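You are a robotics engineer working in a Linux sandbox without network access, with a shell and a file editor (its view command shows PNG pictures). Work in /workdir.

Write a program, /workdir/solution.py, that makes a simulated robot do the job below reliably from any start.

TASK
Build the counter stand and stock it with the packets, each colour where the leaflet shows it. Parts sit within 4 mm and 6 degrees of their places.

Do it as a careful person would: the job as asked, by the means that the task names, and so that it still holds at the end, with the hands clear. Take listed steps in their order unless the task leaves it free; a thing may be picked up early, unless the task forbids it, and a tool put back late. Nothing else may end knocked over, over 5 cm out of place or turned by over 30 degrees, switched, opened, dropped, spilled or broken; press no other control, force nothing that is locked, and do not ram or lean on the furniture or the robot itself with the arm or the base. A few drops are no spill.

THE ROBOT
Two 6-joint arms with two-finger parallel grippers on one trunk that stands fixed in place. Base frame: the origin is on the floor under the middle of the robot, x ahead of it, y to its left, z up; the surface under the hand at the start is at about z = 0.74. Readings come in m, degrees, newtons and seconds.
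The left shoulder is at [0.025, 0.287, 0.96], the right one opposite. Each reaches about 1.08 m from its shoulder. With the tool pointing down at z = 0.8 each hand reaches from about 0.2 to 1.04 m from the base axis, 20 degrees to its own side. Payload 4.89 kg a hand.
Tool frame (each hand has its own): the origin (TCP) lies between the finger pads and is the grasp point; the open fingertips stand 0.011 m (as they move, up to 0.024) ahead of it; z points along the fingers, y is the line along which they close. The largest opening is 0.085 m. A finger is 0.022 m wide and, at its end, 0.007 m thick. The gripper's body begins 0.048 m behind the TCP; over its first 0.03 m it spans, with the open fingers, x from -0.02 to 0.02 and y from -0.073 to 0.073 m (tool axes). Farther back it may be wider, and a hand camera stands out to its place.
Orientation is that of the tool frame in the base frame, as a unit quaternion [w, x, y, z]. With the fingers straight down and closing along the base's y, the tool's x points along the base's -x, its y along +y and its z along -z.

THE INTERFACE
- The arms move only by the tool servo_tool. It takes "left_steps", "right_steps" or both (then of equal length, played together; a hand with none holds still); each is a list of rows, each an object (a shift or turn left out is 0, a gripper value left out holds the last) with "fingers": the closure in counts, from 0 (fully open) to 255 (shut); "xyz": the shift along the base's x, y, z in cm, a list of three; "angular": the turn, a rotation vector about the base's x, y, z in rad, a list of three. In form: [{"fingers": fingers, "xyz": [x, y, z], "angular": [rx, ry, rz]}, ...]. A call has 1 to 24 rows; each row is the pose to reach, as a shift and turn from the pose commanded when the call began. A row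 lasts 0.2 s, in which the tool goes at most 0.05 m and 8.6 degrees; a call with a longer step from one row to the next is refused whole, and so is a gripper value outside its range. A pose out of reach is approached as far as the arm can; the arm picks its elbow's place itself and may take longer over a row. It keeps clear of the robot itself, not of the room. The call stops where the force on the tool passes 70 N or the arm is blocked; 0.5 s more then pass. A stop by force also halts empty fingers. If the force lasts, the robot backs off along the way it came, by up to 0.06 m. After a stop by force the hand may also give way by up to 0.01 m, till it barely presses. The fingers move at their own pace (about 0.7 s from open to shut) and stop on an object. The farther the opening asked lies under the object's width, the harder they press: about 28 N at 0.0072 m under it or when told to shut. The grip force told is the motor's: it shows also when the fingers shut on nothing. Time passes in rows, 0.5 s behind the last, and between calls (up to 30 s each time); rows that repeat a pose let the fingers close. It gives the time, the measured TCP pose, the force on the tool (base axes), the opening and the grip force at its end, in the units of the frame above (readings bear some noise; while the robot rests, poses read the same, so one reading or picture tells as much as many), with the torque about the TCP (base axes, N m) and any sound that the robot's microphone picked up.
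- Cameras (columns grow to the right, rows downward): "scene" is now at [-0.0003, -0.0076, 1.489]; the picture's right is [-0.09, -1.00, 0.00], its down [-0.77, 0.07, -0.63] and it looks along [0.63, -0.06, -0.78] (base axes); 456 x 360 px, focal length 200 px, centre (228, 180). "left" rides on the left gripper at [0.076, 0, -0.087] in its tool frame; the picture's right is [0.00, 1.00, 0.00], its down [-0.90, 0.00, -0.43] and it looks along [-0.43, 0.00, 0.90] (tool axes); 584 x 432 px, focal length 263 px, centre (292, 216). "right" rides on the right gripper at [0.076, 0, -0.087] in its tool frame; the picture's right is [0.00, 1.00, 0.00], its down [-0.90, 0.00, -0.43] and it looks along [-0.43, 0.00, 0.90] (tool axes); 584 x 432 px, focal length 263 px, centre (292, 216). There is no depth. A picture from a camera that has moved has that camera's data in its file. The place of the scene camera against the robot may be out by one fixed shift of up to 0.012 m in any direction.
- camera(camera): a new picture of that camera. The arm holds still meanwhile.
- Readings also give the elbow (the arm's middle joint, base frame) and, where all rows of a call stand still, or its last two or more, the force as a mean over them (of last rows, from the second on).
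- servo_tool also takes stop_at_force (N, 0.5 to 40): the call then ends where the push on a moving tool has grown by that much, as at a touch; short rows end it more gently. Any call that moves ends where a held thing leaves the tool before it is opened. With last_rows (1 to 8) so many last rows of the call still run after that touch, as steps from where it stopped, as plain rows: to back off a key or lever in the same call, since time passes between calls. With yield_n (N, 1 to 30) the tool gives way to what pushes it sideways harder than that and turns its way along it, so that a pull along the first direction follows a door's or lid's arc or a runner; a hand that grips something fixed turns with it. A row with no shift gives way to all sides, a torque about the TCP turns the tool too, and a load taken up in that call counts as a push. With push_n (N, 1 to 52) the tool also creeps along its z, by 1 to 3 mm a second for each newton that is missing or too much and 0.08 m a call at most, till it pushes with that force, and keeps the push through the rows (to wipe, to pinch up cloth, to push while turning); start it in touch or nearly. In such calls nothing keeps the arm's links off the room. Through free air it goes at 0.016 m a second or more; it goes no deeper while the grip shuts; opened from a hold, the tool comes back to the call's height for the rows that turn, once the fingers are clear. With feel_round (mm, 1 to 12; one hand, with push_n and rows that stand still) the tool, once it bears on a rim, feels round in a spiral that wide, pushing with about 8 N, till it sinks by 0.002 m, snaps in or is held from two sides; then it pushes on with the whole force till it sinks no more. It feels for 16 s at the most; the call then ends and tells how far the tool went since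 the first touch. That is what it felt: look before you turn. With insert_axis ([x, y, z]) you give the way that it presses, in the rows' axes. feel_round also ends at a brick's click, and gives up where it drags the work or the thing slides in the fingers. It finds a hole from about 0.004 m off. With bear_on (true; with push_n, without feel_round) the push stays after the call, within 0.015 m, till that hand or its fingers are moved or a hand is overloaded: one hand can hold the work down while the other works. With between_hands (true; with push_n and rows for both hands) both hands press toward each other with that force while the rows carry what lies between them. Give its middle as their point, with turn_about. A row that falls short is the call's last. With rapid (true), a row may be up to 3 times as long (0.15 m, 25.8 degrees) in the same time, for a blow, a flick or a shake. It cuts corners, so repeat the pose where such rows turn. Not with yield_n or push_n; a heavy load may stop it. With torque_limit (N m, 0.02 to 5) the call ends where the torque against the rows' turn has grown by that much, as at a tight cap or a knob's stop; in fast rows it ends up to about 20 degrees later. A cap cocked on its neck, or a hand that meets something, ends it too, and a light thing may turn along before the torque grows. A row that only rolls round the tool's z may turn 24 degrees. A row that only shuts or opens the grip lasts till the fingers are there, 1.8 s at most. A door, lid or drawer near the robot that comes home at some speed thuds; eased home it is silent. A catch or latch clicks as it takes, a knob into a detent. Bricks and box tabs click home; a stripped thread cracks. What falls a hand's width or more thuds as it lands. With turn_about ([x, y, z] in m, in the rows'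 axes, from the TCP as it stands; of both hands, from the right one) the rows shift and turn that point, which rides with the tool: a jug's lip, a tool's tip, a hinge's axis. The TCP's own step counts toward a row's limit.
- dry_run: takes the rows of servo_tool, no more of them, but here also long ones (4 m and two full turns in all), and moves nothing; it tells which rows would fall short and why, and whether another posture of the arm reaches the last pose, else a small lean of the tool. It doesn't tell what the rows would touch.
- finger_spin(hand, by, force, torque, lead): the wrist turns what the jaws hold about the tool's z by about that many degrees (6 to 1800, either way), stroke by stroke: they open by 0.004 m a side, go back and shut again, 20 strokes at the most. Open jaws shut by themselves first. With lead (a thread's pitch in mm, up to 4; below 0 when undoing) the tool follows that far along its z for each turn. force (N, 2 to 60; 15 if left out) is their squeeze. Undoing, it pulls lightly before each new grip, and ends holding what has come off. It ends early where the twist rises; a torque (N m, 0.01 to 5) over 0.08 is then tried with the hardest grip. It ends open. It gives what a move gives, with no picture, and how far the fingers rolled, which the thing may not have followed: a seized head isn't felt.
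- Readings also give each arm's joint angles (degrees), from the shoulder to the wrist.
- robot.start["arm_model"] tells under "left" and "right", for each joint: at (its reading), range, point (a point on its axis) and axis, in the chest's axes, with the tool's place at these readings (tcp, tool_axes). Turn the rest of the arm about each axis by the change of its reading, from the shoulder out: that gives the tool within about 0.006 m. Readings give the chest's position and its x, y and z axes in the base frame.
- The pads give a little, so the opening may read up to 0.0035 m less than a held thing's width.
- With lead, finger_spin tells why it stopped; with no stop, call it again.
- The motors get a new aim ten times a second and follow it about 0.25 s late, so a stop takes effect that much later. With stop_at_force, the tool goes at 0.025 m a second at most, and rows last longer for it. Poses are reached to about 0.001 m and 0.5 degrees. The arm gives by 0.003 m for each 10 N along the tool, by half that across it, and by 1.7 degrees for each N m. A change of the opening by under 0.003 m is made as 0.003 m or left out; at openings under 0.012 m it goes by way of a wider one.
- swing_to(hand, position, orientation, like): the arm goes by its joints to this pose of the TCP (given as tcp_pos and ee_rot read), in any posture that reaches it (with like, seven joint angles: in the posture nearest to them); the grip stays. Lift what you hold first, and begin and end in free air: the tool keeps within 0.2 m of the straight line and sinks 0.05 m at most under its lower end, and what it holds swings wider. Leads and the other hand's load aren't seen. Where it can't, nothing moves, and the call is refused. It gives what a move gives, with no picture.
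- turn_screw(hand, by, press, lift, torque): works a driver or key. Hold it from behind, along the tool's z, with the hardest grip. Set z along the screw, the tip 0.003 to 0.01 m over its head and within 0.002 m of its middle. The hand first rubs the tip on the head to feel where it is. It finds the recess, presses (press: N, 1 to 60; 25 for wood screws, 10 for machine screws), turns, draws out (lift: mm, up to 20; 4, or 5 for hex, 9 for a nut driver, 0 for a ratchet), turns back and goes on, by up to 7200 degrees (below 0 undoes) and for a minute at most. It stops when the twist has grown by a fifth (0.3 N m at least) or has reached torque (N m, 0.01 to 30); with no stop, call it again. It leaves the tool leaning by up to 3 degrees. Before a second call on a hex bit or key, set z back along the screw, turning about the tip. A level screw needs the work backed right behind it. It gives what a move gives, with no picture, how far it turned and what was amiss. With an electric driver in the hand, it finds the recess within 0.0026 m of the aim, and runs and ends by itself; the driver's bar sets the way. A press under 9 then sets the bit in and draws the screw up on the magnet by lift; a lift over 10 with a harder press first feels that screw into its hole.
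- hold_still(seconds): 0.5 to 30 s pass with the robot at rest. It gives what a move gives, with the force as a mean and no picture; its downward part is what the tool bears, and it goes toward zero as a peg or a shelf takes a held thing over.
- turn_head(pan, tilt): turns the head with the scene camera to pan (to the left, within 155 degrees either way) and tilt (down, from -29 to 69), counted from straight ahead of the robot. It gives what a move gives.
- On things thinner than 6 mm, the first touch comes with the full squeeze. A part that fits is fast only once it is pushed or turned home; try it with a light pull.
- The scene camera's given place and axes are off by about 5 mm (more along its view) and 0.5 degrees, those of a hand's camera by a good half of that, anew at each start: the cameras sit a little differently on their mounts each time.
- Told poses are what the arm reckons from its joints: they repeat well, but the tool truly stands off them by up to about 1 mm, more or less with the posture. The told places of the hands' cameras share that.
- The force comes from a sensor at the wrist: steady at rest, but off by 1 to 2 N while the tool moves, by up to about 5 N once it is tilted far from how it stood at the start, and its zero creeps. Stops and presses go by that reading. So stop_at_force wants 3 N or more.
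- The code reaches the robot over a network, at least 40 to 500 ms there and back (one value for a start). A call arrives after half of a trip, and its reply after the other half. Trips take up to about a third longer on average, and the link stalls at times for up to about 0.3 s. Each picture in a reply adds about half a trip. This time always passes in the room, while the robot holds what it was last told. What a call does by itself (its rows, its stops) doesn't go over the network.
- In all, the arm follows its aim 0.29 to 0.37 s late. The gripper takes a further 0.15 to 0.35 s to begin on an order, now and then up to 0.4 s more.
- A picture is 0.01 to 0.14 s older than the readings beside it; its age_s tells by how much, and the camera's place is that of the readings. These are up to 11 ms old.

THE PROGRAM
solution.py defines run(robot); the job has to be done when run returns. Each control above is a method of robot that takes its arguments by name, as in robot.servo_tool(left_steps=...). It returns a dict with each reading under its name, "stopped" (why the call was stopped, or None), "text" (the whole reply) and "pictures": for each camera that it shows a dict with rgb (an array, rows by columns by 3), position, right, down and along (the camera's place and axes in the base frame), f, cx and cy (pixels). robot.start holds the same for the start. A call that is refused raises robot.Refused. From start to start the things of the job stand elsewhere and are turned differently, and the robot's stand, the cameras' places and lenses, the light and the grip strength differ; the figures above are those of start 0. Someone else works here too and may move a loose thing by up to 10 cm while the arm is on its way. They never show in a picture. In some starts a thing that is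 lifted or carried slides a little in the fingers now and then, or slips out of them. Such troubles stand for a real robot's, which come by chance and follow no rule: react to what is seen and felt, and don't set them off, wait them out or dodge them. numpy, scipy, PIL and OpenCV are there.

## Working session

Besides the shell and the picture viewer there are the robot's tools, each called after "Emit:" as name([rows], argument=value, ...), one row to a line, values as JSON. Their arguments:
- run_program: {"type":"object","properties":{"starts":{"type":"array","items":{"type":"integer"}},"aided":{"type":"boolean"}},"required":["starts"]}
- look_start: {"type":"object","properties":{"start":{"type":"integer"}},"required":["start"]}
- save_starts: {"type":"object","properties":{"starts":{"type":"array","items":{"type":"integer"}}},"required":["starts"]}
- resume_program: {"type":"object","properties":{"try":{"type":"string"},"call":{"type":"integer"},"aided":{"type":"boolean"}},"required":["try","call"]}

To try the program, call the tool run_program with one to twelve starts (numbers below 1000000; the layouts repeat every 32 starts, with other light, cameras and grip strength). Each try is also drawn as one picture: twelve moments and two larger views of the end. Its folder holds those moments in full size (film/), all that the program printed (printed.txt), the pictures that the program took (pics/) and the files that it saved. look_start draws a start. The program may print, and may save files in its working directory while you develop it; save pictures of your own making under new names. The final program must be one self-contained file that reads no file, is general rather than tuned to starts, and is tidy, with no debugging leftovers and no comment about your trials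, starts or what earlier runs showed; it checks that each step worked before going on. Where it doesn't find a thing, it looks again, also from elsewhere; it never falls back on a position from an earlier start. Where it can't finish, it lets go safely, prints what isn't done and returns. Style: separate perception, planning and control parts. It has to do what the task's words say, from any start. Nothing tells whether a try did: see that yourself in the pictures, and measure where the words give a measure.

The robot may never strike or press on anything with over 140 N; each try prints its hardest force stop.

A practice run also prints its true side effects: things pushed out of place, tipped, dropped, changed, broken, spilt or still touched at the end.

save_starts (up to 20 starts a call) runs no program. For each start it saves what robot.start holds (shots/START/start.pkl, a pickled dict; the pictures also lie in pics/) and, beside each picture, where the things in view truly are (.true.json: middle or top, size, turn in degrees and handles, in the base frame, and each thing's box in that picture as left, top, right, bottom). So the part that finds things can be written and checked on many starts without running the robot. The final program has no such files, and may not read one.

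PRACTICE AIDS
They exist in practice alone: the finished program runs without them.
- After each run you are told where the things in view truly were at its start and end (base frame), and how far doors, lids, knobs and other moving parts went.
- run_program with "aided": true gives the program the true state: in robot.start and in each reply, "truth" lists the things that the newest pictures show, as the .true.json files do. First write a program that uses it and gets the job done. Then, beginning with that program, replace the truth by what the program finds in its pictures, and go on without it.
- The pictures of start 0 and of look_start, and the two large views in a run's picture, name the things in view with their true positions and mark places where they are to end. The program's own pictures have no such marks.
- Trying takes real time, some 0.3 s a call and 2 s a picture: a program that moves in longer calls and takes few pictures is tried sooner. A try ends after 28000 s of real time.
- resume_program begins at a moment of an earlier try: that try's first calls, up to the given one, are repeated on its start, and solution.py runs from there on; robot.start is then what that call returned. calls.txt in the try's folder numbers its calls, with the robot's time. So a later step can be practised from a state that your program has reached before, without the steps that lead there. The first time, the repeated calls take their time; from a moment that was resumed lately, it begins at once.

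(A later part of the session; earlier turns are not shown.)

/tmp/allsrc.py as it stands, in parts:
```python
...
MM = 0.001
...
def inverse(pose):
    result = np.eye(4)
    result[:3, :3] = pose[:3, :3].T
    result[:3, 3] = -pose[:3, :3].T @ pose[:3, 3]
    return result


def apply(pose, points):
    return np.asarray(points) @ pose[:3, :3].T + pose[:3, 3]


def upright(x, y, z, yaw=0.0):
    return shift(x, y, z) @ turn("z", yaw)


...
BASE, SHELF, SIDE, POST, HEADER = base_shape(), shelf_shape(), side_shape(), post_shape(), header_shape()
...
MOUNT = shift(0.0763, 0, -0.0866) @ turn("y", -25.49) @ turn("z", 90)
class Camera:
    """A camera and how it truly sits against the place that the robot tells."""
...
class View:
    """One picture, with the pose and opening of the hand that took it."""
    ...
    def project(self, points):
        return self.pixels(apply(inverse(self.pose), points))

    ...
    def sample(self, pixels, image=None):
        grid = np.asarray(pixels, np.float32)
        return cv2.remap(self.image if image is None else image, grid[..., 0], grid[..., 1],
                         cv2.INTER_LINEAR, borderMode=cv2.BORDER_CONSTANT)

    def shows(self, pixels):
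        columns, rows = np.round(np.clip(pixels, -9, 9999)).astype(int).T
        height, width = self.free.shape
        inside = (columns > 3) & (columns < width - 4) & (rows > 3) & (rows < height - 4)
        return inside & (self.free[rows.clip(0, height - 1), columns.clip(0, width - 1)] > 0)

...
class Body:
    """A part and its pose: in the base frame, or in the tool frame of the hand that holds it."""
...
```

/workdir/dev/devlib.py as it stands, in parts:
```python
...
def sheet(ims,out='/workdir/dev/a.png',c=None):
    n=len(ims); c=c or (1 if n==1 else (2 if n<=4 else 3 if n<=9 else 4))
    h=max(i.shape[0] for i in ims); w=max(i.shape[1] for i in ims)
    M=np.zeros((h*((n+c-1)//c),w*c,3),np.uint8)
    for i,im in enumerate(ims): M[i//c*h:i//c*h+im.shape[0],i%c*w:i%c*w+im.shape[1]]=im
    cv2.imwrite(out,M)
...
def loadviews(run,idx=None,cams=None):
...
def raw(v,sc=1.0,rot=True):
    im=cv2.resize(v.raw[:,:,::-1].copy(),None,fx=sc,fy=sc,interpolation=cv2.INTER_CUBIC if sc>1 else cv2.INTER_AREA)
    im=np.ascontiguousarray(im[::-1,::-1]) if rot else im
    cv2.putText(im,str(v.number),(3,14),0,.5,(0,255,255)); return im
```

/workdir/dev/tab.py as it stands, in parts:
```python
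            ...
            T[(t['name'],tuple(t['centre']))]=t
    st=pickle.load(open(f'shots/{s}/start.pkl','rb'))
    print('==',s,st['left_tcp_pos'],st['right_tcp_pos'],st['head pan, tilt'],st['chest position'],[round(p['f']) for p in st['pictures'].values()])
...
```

Emit:
run_program(starts=[35,40,41,49,54,60], aided=true)

```text
start 35: the program ran to its end; ended at 38 s after 29 calls; force stops 0; side effects: none; picture: runs/012_start35/film.png
truly, at the start (base frame, m): stand base middle [0.755, -0.015, 0.761], turned -90.0 degrees; stepped side middle [0.722, 0.429, 0.791], turned -92.0 degrees; pocket shelf middle [0.778, 0.304, 0.751], turned -2.0 degrees; sign post middle [0.872, 0.425, 0.81], turned -92.0 degrees; stepped side middle [0.721, 0.389, 0.791], turned -92.0 degrees; pocket shelf middle [0.775, 0.201, 0.751], turned -2.0 degrees; sign post middle [0.871, 0.385, 0.81], turned -92.0 degrees; header sign middle [0.905, -0.315, 0.774], turned -90.0 degrees; shop packet middle [0.665, -0.4, 0.753], turned -95.0 degrees; shop packet middle [0.829, -0.23, 0.753], turned -90.0 degrees; shop packet middle [0.583, -0.238, 0.751], turned 134.0 degrees; shop packet middle [0.747, -0.4, 0.753], turned -95.0 degrees; shop packet middle [0.541, -0.384, 0.749], turned 122.0 degrees; shop packet middle [0.747, -0.315, 0.753], turned -85.0 degrees; shop packet middle [0.829, -0.4, 0.753], turned -95.0 degrees; shop packet middle [0.747, -0.23, 0.753], turned -90.0 degrees
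truly, at the end (base frame, m): stand base middle [0.755, -0.015, 0.761], turned -90.0 degrees; stepped side middle [0.722, 0.429, 0.791], turned -92.0 degrees; pocket shelf middle [0.778, 0.304, 0.751], turned -2.0 degrees; sign post middle [0.872, 0.425, 0.81], turned -92.0 degrees; stepped side middle [0.721, 0.389, 0.791], turned -92.0 degrees; pocket shelf middle [0.775, 0.201, 0.751], turned -2.0 degrees; sign post middle [0.871, 0.385, 0.81], turned -92.0 degrees; header sign middle [0.905, -0.315, 0.774], turned -90.0 degrees; shop packet middle [0.665, -0.4, 0.753], turned -95.0 degrees; shop packet middle [0.829, -0.23, 0.753], turned -90.0 degrees; shop packet middle [0.583, -0.238, 0.751], turned 134.0 degrees; shop packet middle [0.747, -0.4, 0.753], turned -95.0 degrees; shop packet middle [0.541, -0.384, 0.749], turned 122.0 degrees; shop packet middle [0.747, -0.315, 0.753], turned -85.0 degrees; shop packet middle [0.829, -0.4, 0.753], turned -95.0 degrees; shop packet middle [0.747, -0.23, 0.753], turned -90.0 degrees
   [view 0 left]
   [view 1 right]
   [view 2 right]
   [view 3 left]
   [view 4 right]
   [view 5 right]
   [view 6 right]
   [view 7 right]
   [view 8 right]
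   [view 9 right]
   [view 10 right]
   [view 11 right]
   [view 12 right]
   [view 13 right]

start 40: the program ran to its end; ended at 46 s after 29 calls; force stops 0; side effects: none; picture: runs/012_start40/film.png
truly, at the start (base frame, m): stand base middle [0.805, 0.048, 0.761], turned -90.0 degrees; stepped side middle [0.76, 0.487, 0.791], turned -90.0 degrees; pocket shelf middle [0.82, 0.363, 0.751], turned 0.0 degrees; sign post middle [0.91, 0.487, 0.81], turned -90.0 degrees; stepped side middle [0.76, 0.447, 0.791], turned -90.0 degrees; pocket shelf middle [0.842, 0.256, 0.751], turned 2.0 degrees; sign post middle [0.91, 0.447, 0.81], turned -90.0 degrees; header sign middle [0.955, -0.265, 0.774], turned -90.0 degrees; shop packet middle [0.509, -0.215, 0.749], turned -142.0 degrees; shop packet middle [0.879, -0.18, 0.753], turned -90.0 degrees; shop packet middle [0.712, -0.284, 0.753], turned -97.0 degrees; shop packet middle [0.797, -0.35, 0.753], turned -95.0 degrees; shop packet middle [0.674, -0.429, 0.75], turned -178.0 degrees; shop packet middle [0.797, -0.265, 0.753], turned -85.0 degrees; shop packet middle [0.879, -0.35, 0.753], turned -95.0 degrees; shop packet middle [0.797, -0.18, 0.753], turned -90.0 degrees
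truly, at the end (base frame, m): stand base middle [0.805, 0.048, 0.761], turned -90.0 degrees; stepped side middle [0.76, 0.487, 0.791], turned -90.0 degrees; pocket shelf middle [0.82, 0.363, 0.751], turned 0.0 degrees; sign post middle [0.91, 0.487, 0.81], turned -90.0 degrees; stepped side middle [0.76, 0.447, 0.791], turned -90.0 degrees; pocket shelf middle [0.842, 0.256, 0.751], turned 2.0 degrees; sign post middle [0.91, 0.447, 0.81], turned -90.0 degrees; header sign middle [0.955, -0.265, 0.774], turned -90.0 degrees; shop packet middle [0.509, -0.215, 0.749], turned -142.0 degrees; shop packet middle [0.879, -0.18, 0.753], turned -90.0 degrees; shop packet middle [0.712, -0.284, 0.753], turned -97.0 degrees; shop packet middle [0.797, -0.35, 0.753], turned -95.0 degrees; shop packet middle [0.674, -0.429, 0.75], turned -178.0 degrees; shop packet middle [0.797, -0.265, 0.753], turned -85.0 degrees; shop packet middle [0.879, -0.35, 0.753], turned -95.0 degrees; shop packet middle [0.797, -0.18, 0.753], turned -90.0 degrees
   [view 0 left]
   [view 1 right]
   [view 2 right]
   [view 3 left]
   [view 4 right]
   [view 5 right]
   [view 6 right]
   [view 7 right]
   [view 8 right]
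   [view 9 right]
   [view 10 right]
   [view 11 right]
   [view 12 right]
   [view 13 right]

start 41: the program ran to its end; ended at 36 s after 29 calls; force stops 0; side effects: none; picture: runs/012_start41/film.png
truly, at the start (base frame, m): stand base middle [0.768, -0.216, 0.761], turned -94.0 degrees; stepped side middle [0.71, 0.237, 0.791], turned -90.0 degrees; pocket shelf middle [0.77, 0.113, 0.751], turned 0.0 degrees; sign post middle [0.86, 0.237, 0.81], turned -90.0 degrees; stepped side middle [0.71, 0.197, 0.791], turned -90.0 degrees; pocket shelf middle [0.77, 0.01, 0.751], turned 0.0 degrees; sign post middle [0.86, 0.197, 0.81], turned -90.0 degrees; header sign middle [0.905, -0.515, 0.774], turned -90.0 degrees; shop packet middle [0.665, -0.6, 0.753], turned -95.0 degrees; shop packet middle [0.829, -0.43, 0.753], turned -90.0 degrees; shop packet middle [0.665, -0.485, 0.753], turned 4.0 degrees; shop packet middle [0.747, -0.6, 0.753], turned -95.0 degrees; shop packet middle [0.553, -0.458, 0.749], turned 163.0 degrees; shop packet middle [0.751, -0.525, 0.753], turned -1.0 degrees; shop packet middle [0.829, -0.6, 0.753], turned -95.0 degrees; shop packet middle [0.747, -0.43, 0.753], turned -90.0 degrees
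truly, at the end (base frame, m): stand base middle [0.768, -0.216, 0.761], turned -94.0 degrees; stepped side middle [0.71, 0.237, 0.791], turned -90.0 degrees; pocket shelf middle [0.77, 0.113, 0.751], turned 0.0 degrees; sign post middle [0.86, 0.237, 0.81], turned -90.0 degrees; stepped side middle [0.71, 0.197, 0.791], turned -90.0 degrees; pocket shelf middle [0.77, 0.01, 0.751], turned 0.0 degrees; sign post middle [0.86, 0.197, 0.81], turned -90.0 degrees; header sign middle [0.905, -0.515, 0.774], turned -90.0 degrees; shop packet middle [0.665, -0.6, 0.753], turned -95.0 degrees; shop packet middle [0.829, -0.43, 0.753], turned -90.0 degrees; shop packet middle [0.665, -0.485, 0.753], turned 4.0 degrees; shop packet middle [0.747, -0.6, 0.753], turned -95.0 degrees; shop packet middle [0.553, -0.458, 0.749], turned 163.0 degrees; shop packet middle [0.751, -0.525, 0.753], turned -1.0 degrees; shop packet middle [0.829, -0.6, 0.753], turned -95.0 degrees; shop packet middle [0.747, -0.43, 0.753], turned -90.0 degrees
   [view 0 left]
   [view 1 right]
   [view 2 right]
   [view 3 left]
   [view 4 right]
   [view 5 right]
   [view 6 right]
   [view 7 right]
   [view 8 right]
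   [view 9 right]
   [view 10 right]
   [view 11 right]
   [view 12 right]
   [view 13 right]

start 49: the program ran to its end; ended at 43 s after 31 calls; force stops 0; side effects: none; picture: runs/012_start49/film.png
truly, at the start (base frame, m): stand base middle [0.714, -0.015, 0.761], turned -90.0 degrees; stepped side middle [0.66, 0.437, 0.791], turned -90.0 degrees; pocket shelf middle [0.72, 0.313, 0.751], turned 0.0 degrees; sign post middle [0.81, 0.437, 0.81], turned -90.0 degrees; stepped side middle [0.66, 0.397, 0.791], turned -90.0 degrees; pocket shelf middle [0.72, 0.21, 0.751], turned 0.0 degrees; sign post middle [0.81, 0.397, 0.81], turned -90.0 degrees; header sign middle [0.855, -0.315, 0.774], turned -90.0 degrees; shop packet middle [0.608, -0.482, 0.75], turned 103.0 degrees; shop packet middle [0.779, -0.229, 0.753], turned -90.0 degrees; shop packet middle [0.454, -0.371, 0.749], turned 69.0 degrees; shop packet middle [0.707, -0.413, 0.753], turned 179.0 degrees; shop packet middle [0.615, -0.229, 0.753], turned -90.0 degrees; shop packet middle [0.697, -0.314, 0.753], turned -85.0 degrees; shop packet middle [0.794, -0.414, 0.753], turned -20.0 degrees; shop packet middle [0.697, -0.229, 0.753], turned -90.0 degrees
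truly, at the end (base frame, m): stand base middle [0.714, -0.015, 0.761], turned -90.0 degrees; stepped side middle [0.66, 0.437, 0.791], turned -90.0 degrees; pocket shelf middle [0.72, 0.313, 0.751], turned 0.0 degrees; sign post middle [0.81, 0.437, 0.81], turned -90.0 degrees; stepped side middle [0.66, 0.397, 0.791], turned -90.0 degrees; pocket shelf middle [0.72, 0.21, 0.751], turned 0.0 degrees; sign post middle [0.81, 0.397, 0.81], turned -90.0 degrees; header sign middle [0.855, -0.315, 0.774], turned -90.0 degrees; shop packet middle [0.608, -0.482, 0.75], turned 103.0 degrees; shop packet middle [0.779, -0.229, 0.753], turned -90.0 degrees; shop packet middle [0.454, -0.371, 0.749], turned 69.0 degrees; shop packet middle [0.707, -0.413, 0.753], turned 179.0 degrees; shop packet middle [0.615, -0.229, 0.753], turned -90.0 degrees; shop packet middle [0.697, -0.314, 0.753], turned -85.0 degrees; shop packet middle [0.794, -0.414, 0.753], turned -20.0 degrees; shop packet middle [0.697, -0.229, 0.753], turned -90.0 degrees
   [view 0 left]
   [view 1 right]
   [view 2 right]
   [view 3 left]
   [view 4 right]
   [view 5 right]
   [view 6 right]
   [view 7 right]
   [view 8 right]
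   [view 9 right]
   [view 10 right]
   [view 11 right]
   [view 12 right]
   [view 13 right]
   [view 14 right]

start 54: the program ran to its end; ended at 43 s after 29 calls; force stops 0; side effects: none; picture: runs/012_start54/film.png
truly, at the start (base frame, m): stand base middle [0.615, -0.067, 0.761], turned -87.0 degrees; stepped side middle [0.57, 0.393, 0.791], turned -90.0 degrees; pocket shelf middle [0.631, 0.27, 0.751], turned 0.0 degrees; sign post middle [0.72, 0.394, 0.81], turned -90.0 degrees; stepped side middle [0.57, 0.353, 0.791], turned -90.0 degrees; pocket shelf middle [0.631, 0.167, 0.751], turned 0.0 degrees; sign post middle [0.72, 0.354, 0.81], turned -90.0 degrees; header sign middle [0.743, -0.365, 0.774], turned -88.0 degrees; shop packet middle [0.506, -0.459, 0.753], turned -93.0 degrees; shop packet middle [0.677, -0.283, 0.753], turned -107.0 degrees; shop packet middle [0.503, -0.374, 0.753], turned -83.0 degrees; shop packet middle [0.588, -0.456, 0.753], turned -93.0 degrees; shop packet middle [0.423, -0.433, 0.749], turned -4.0 degrees; shop packet middle [0.585, -0.371, 0.753], turned -83.0 degrees; shop packet middle [0.67, -0.453, 0.753], turned -93.0 degrees; shop packet middle [0.581, -0.286, 0.753], turned -88.0 degrees
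truly, at the end (base frame, m): stand base middle [0.615, -0.067, 0.761], turned -87.0 degrees; stepped side middle [0.57, 0.393, 0.791], turned -90.0 degrees; pocket shelf middle [0.631, 0.27, 0.751], turned 0.0 degrees; sign post middle [0.72, 0.394, 0.81], turned -90.0 degrees; stepped side middle [0.57, 0.353, 0.791], turned -90.0 degrees; pocket shelf middle [0.631, 0.167, 0.751], turned 0.0 degrees; sign post middle [0.72, 0.354, 0.81], turned -90.0 degrees; header sign middle [0.743, -0.365, 0.774], turned -88.0 degrees; shop packet middle [0.506, -0.459, 0.753], turned -93.0 degrees; shop packet middle [0.677, -0.283, 0.753], turned -107.0 degrees; shop packet middle [0.503, -0.374, 0.753], turned -83.0 degrees; shop packet middle [0.588, -0.456, 0.753], turned -93.0 degrees; shop packet middle [0.423, -0.433, 0.749], turned -4.0 degrees; shop packet middle [0.585, -0.371, 0.753], turned -83.0 degrees; shop packet middle [0.67, -0.453, 0.753], turned -93.0 degrees; shop packet middle [0.581, -0.286, 0.753], turned -88.0 degrees
   [view 0 left]
   [view 1 right]
   [view 2 right]
   [view 3 left]
   [view 4 right]
   [view 5 right]
   [view 6 right]
   [view 7 right]
   [view 8 right]
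   [view 9 right]
   [view 10 right]
   [view 11 right]
   [view 12 right]
   [view 13 right]

start 60: the program ran to its end; ended at 51 s after 29 calls; force stops 0; side effects: none; picture: runs/012_start60/film.png
truly, at the start (base frame, m): stand base middle [0.755, -0.215, 0.761], turned -90.0 degrees; stepped side middle [0.709, 0.237, 0.791], turned -88.0 degrees; pocket shelf middle [0.773, 0.115, 0.751], turned 2.0 degrees; sign post middle [0.859, 0.242, 0.81], turned -88.0 degrees; stepped side middle [0.711, 0.197, 0.791], turned -88.0 degrees; pocket shelf middle [0.777, 0.012, 0.751], turned 2.0 degrees; sign post middle [0.861, 0.202, 0.81], turned -88.0 degrees; header sign middle [0.905, -0.515, 0.774], turned -90.0 degrees; shop packet middle [0.665, -0.6, 0.753], turned -95.0 degrees; shop packet middle [0.852, -0.412, 0.753], turned -174.0 degrees; shop packet middle [0.562, -0.553, 0.749], turned -175.0 degrees; shop packet middle [0.747, -0.6, 0.753], turned -95.0 degrees; shop packet middle [0.665, -0.43, 0.753], turned -90.0 degrees; shop packet middle [0.747, -0.515, 0.753], turned -85.0 degrees; shop packet middle [0.829, -0.6, 0.753], turned -95.0 degrees; shop packet middle [0.747, -0.43, 0.753], turned -90.0 degrees
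truly, at the end (base frame, m): stand base middle [0.755, -0.215, 0.761], turned -90.0 degrees; stepped side middle [0.709, 0.237, 0.791], turned -88.0 degrees; pocket shelf middle [0.773, 0.115, 0.751], turned 2.0 degrees; sign post middle [0.859, 0.242, 0.81], turned -88.0 degrees; stepped side middle [0.711, 0.197, 0.791], turned -88.0 degrees; pocket shelf middle [0.777, 0.012, 0.751], turned 2.0 degrees; sign post middle [0.861, 0.202, 0.81], turned -88.0 degrees; header sign middle [0.905, -0.515, 0.774], turned -90.0 degrees; shop packet middle [0.852, -0.412, 0.753], turned -174.0 degrees; shop packet middle [0.665, -0.43, 0.753], turned -90.0 degrees; shop packet middle [0.747, -0.515, 0.753], turned -85.0 degrees; shop packet middle [0.829, -0.6, 0.753], turned -95.0 degrees; shop packet middle [0.747, -0.43, 0.753], turned -90.0 degrees; shop packet middle [0.829, -0.515, 0.753], turned -85.0 degrees; shop packet tray middle [0.775, -0.515, 0.747], turned -90.0 degrees; counter stand leaflet middle [1.035, -0.56, 0.873], turned -90.0 degrees
   [view 0 left]
   [view 1 right]
   [view 2 right]
   [view 3 left]
   [view 4 right]
   [view 5 right]
   [view 6 right]
   [view 7 right]
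   [view 8 right]
   [view 9 right]
   [view 10 right]
   [view 11 right]
   [view 12 right]
   [view 13 right]
```

```bash
ls /workdir/runs
```

```text
002_start1
004_start0
005_start0
006_start0
007_start14
008_start14
009_start14
010_start14
011_start14
012_start35
012_start40
012_start41
012_start49
012_start54
012_start60
```

```bash
cd /workdir && cat > /tmp/a.py <<'E'
exec(open('/workdir/dev/devlib.py').read())
ims=[]
for s in (35,40,49,60):
    V,c=loadviews(f'runs/012_start{s}')
    ims+=[raw(V[i],0.75) for i in (0,3,1,2,4)]
sheet(ims,c=5)
E
python3 /tmp/a.py
```

```text
(no output)
```

View /workdir/dev/a.png

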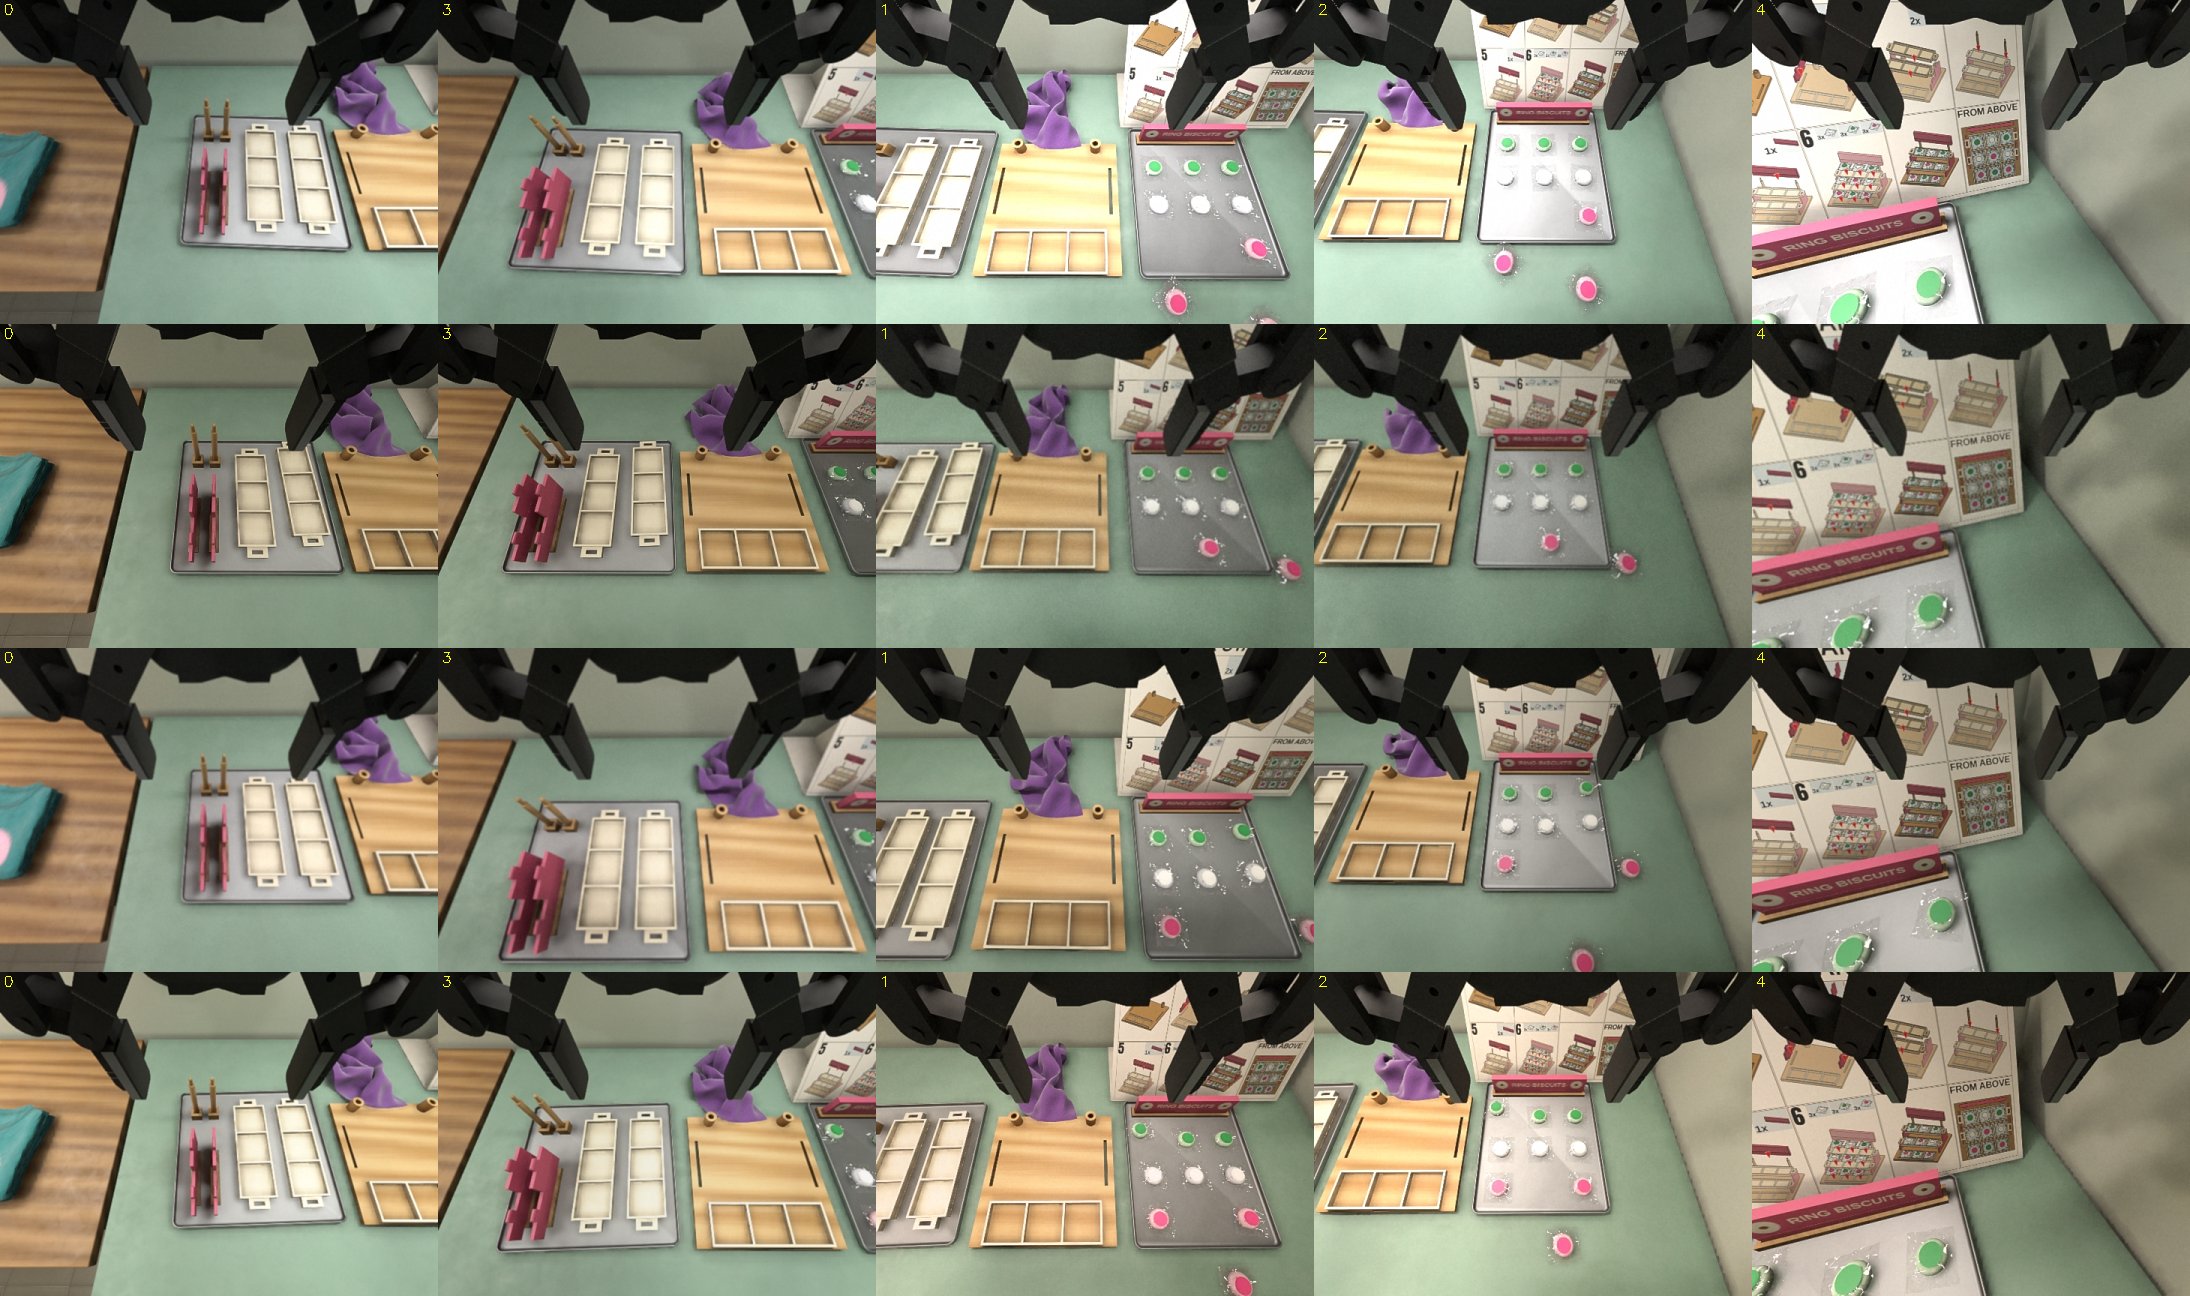

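```bash
cd /workdir && cat >> dev/devlib.py <<'E'
def truth_bodies(things):
    out={}
    for t in {(t['name'],tuple(t['centre'])):t for t in things}.values():
        n=t['name']; c=t['centre']; z=t['foot_top_z'][0]
        if n=='stand base': out.setdefault('base',[]).append(Body(BASE,upright(c[0],c[1],0.74,t['yaw']+90)))
        if n=='stepped side': out.setdefault('side',[]).append(Body(SIDE,upright(c[0],c[1],z,t['yaw']+90)))
        if n=='pocket shelf': out.setdefault('shelf',[]).append(Body(SHELF,upright(c[0],c[1],z,t['yaw']+90)))
        if n=='sign post': out.setdefault('post',[]).append(Body(POST,upright(c[0],c[1],z,0)))
        if n=='header sign': out.setdefault('header',[]).append(Body(HEADER,upright(c[0],c[1],z,t['yaw']+90)))
        if n=='shop packet': out.setdefault('packet',[]).append(t)
    return out
def start_truth(s):
    return [t for c in ('scene','left','right') for t in json.load(open(f'/workdir/shots/{s%32}/pics/000_{c}.true.json'))['things']]
E
cat > /tmp/a.py <<'E'
exec(open('/workdir/dev/devlib.py').read())
S={}
def add(k,v,P):
    px=v.project(P); ok=v.shows(px)&(apply(inverse(v.pose),P)[:,2]>0.05)
    if ok.sum(): S.setdefault(k,[]).append(v.sample(px[ok][None])[0])
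rng=np.random.default_rng(0)
def U(n,*r): return np.c_[tuple(rng.uniform(a,b,n) for a,b in r)]*MM
sets=[]
for s in (35,40,41,49,54,60):
    V,c=loadviews(f'runs/012_start{s}'); sets.append((s,list(V.values())[:5],[t for v in V.values() for t in v.truth]))
for s in range(32):
    st=pickle.load(open(f'shots/{s}/start.pkl','rb')); vs=[]
    for h in ('left','right'):
        v=View(Camera(h),st['pictures'][h]); vs.append(View(Camera(h),st['pictures'][h],v.told@inverse(MOUNT),0.085))
    sets.append((s,vs,start_truth(s)))
for s,vs,T in sets:
    B=truth_bodies(T)
    for v in vs:
        add('wood',v,apply(B['base'][0].pose,U(30,(-40,90),(-100,100),(12,12))))
        for b in B['shelf']: add('cream',v,apply(b.pose,U(30,(-25,25),(-100,100),(10,10))))
        for b in B['side']: add('crimson',v,apply(b.pose,U(30,(15,65),(0,0),(30,70))))
        for b in B['post']: add('post',v,apply(b.pose,U(30,(0,0),(0,0),(30,100))))
        for b in B['header']: add('hdr',v,apply(b.pose,U(30,(0,0),(-100,100),(50,58))))
        add('table',v,apply(B['base'][0].pose,U(30,(-250,-160),(-100,100),(0,0))))
        for t in B['packet']:
            add('pk',v,np.array(t['centre'])+U(4,(-5,5),(-5,5),(8,8)))
            add('tray',v,np.array(t['centre'])+U(4,(-15,15),(40,44),(-8,-8)))
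im=np.full((900,1800,3),255,np.uint8)
cols=dict(wood=(0,120,255),cream=(0,220,220),crimson=(60,0,200),post=(0,50,100),hdr=(200,0,200),table=(0,160,0),pk=(255,0,0),tray=(120,120,120))
for k,a in S.items():
    a=np.concatenate(a)+6; u=np.log(a[:,0]/a[:,1]); w=np.log(a[:,1]/a[:,2]); br=a.max(1)
    print(k,len(a),'ln R/G',np.percentile(u,[2,10,50,90,98]),'ln G/B',np.percentile(w,[2,10,50,90,98]),'max',np.percentile(br,[2,10,50,90,98]))
    for p,q,b in zip(u,w,br):
        cv2.circle(im,(int(400+p*380),int(500-q*500)),1,cols[k],-1)
        cv2.circle(im,(int(1300+p*380),int(880-b*3)),1,cols[k],-1)
for p in np.arange(-1,1.3,.2):
    cv2.putText(im,'%.1f'%p,(int(390+p*380),890),0,.4,0); cv2.putText(im,'%.1f'%p,(0,int(500-p*500)),0,.4,0)
cv2.imwrite('dev/a.png',im)
E
python3 /tmp/a.py
```

```text
Traceback (most recent call last):
  File "/tmp/a.py", line 22, in <module>
    for b in B['post']: add('post',v,apply(b.pose,U(30,(0,0),(0,0),(30,100))))
             ~^^^^^^^^
KeyError: 'post'
```

View /workdir/dev/a.png

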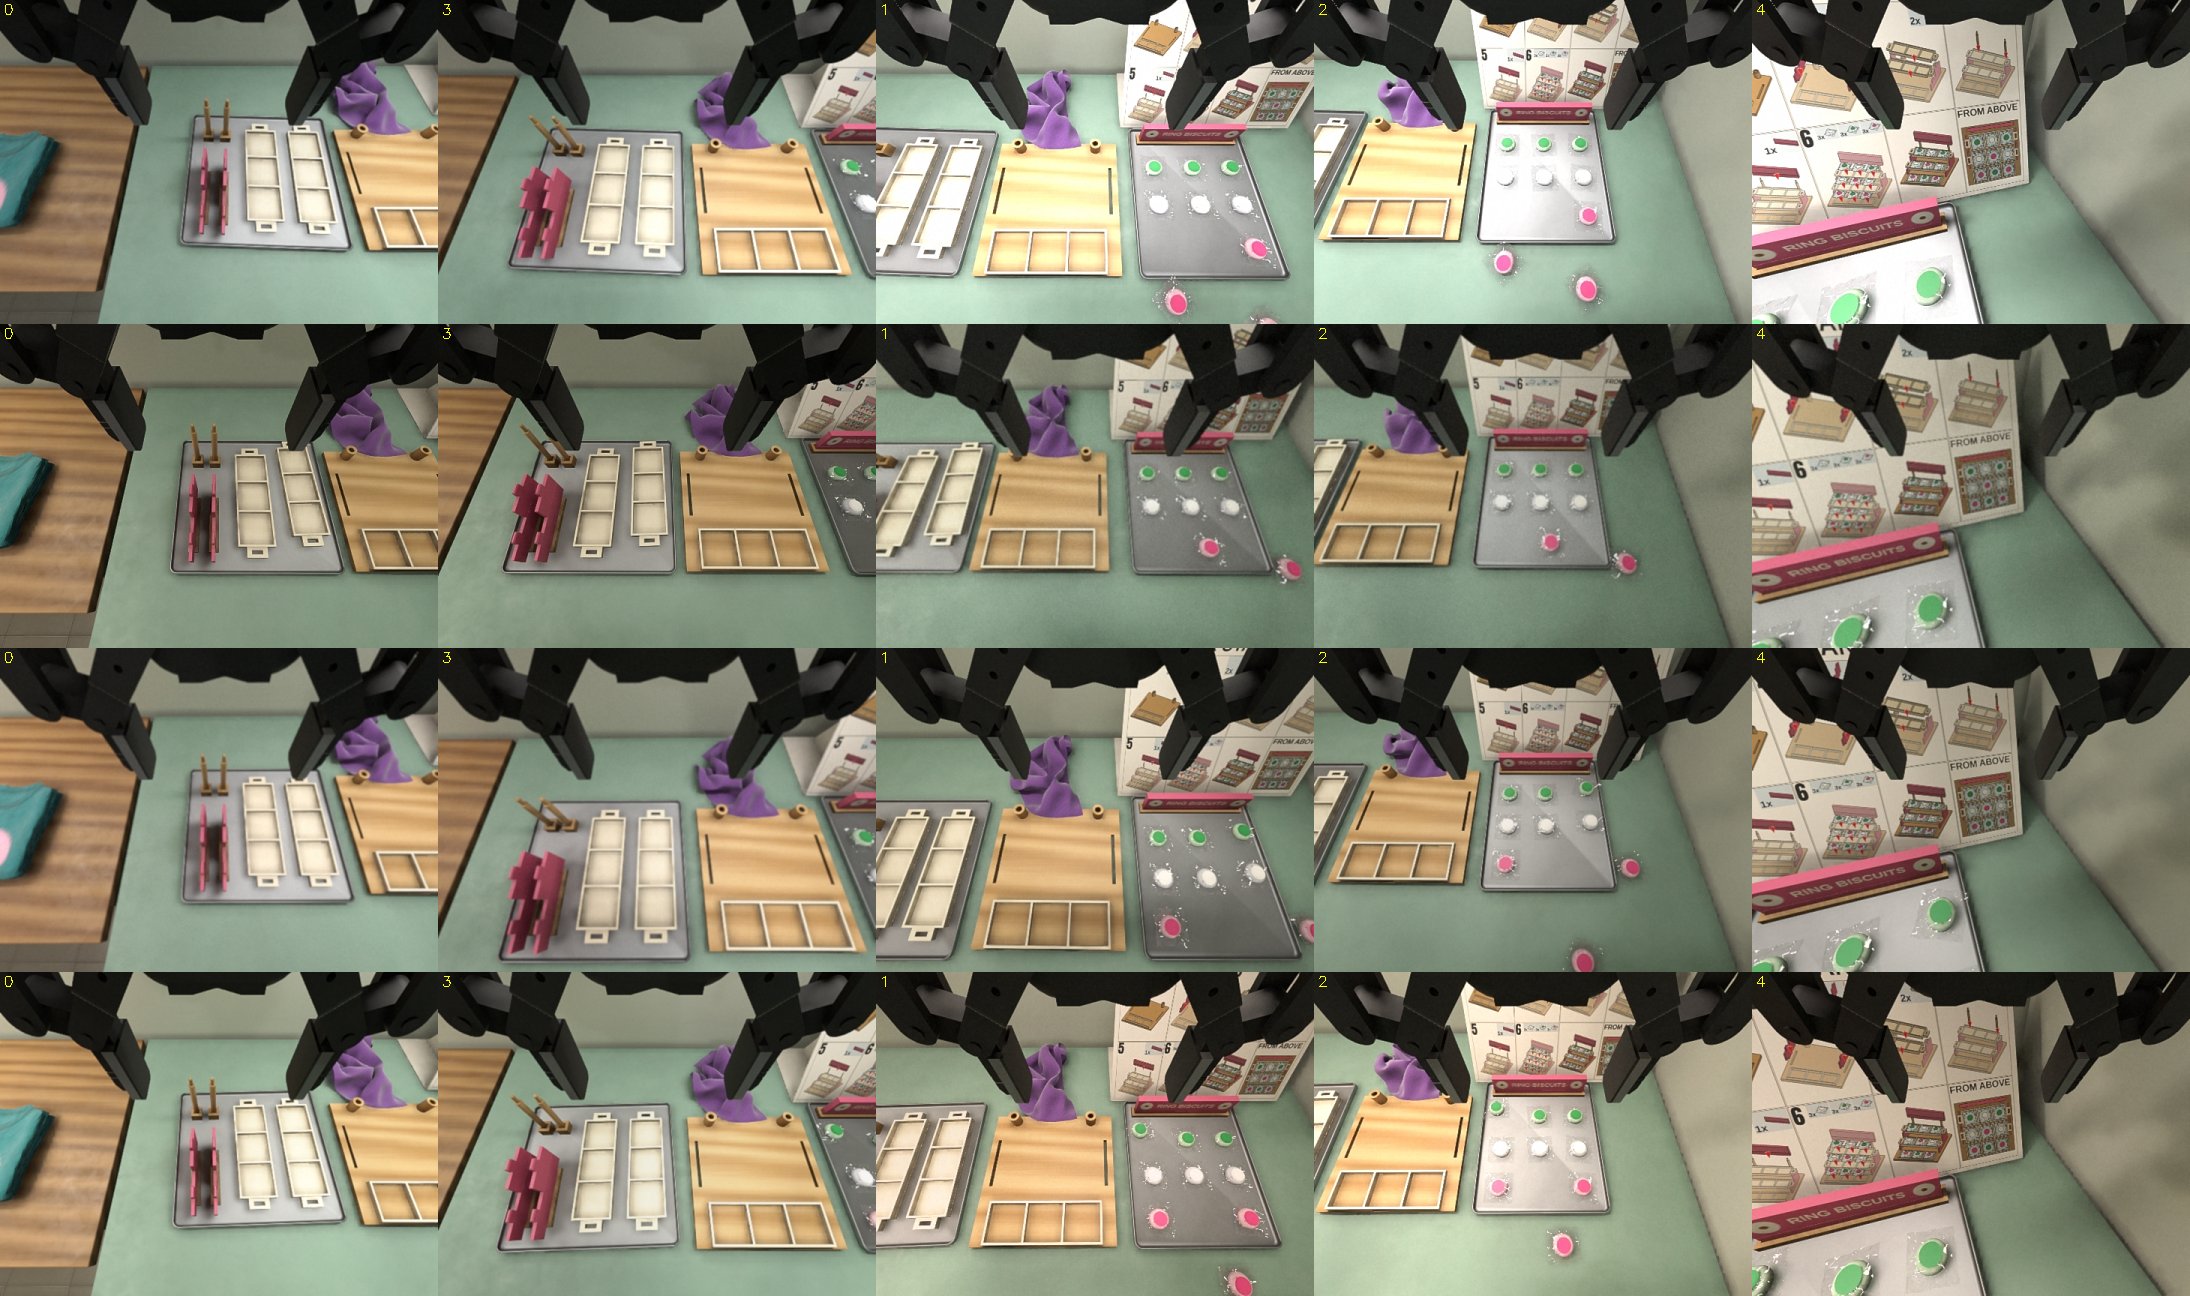

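```bash
cd /workdir && sed -i "s/    out={}\n    for t in {/X/" dev/devlib.py && python3 - <<'E'
s=open('/workdir/dev/devlib.py').read()
s=s.replace("def truth_bodies(things):\n    out={}","def truth_bodies(things):\n    out={k:[] for k in ('base','side','shelf','post','header','packet')}")
open('/workdir/dev/devlib.py','w').write(s)
E
rm dev/a.png; python3 /tmp/a.py && python3 -c "
import cv2; a=cv2.imread('/workdir/dev/a.png'); cv2.imwrite('/workdir/dev/a.png',cv2.resize(a,None,fx=.7,fy=.7,interpolation=cv2.INTER_AREA))"
```

```text
wood 2315 ln R/G [0.04 0.14 0.2  0.24 0.27] ln G/B [0.27 0.31 0.36 0.43 0.46] max [173.71 187.12 223.52 259.06 260.9 ]
cream 3421 ln R/G [-0.    0.01  0.06  0.09  0.12] ln G/B [0.01 0.1  0.15 0.19 0.26] max [123.76 180.47 228.75 260.03 260.97]
crimson 2302 ln R/G [0.52 0.62 0.76 0.9  0.96] ln G/B [-0.26 -0.24 -0.16 -0.11 -0.04] max [ 73.73  91.42 133.44 184.33 224.52]
post 1780 ln R/G [0.16 0.21 0.25 0.3  0.33] ln G/B [0.3  0.39 0.45 0.52 0.57] max [ 67.53  81.39 104.81 131.88 144.25]
table 1588 ln R/G [-0.19 -0.17 -0.14 -0.11 -0.09] ln G/B [0.09 0.11 0.14 0.18 0.21] max [124.54 142.68 167.95 205.78 228.86]
hdr 1336 ln R/G [0.48 0.59 0.67 0.79 0.87] ln G/B [-0.25 -0.22 -0.18 -0.13 -0.02] max [ 95.93 116.66 203.9  241.11 260.01]
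pk 1367 ln R/G [-0.82 -0.76  0.    0.95  1.01] ln G/B [-0.45 -0.4   0.04  0.57  0.62] max [133.71 151.6  219.77 260.53 260.94]
tray 1531 ln R/G [-0.17 -0.14 -0.01  0.04  0.06] ln G/B [-0.02  0.    0.05  0.15  0.19] max [ 63.93  98.16 153.21 201.28 243.5 ]
```

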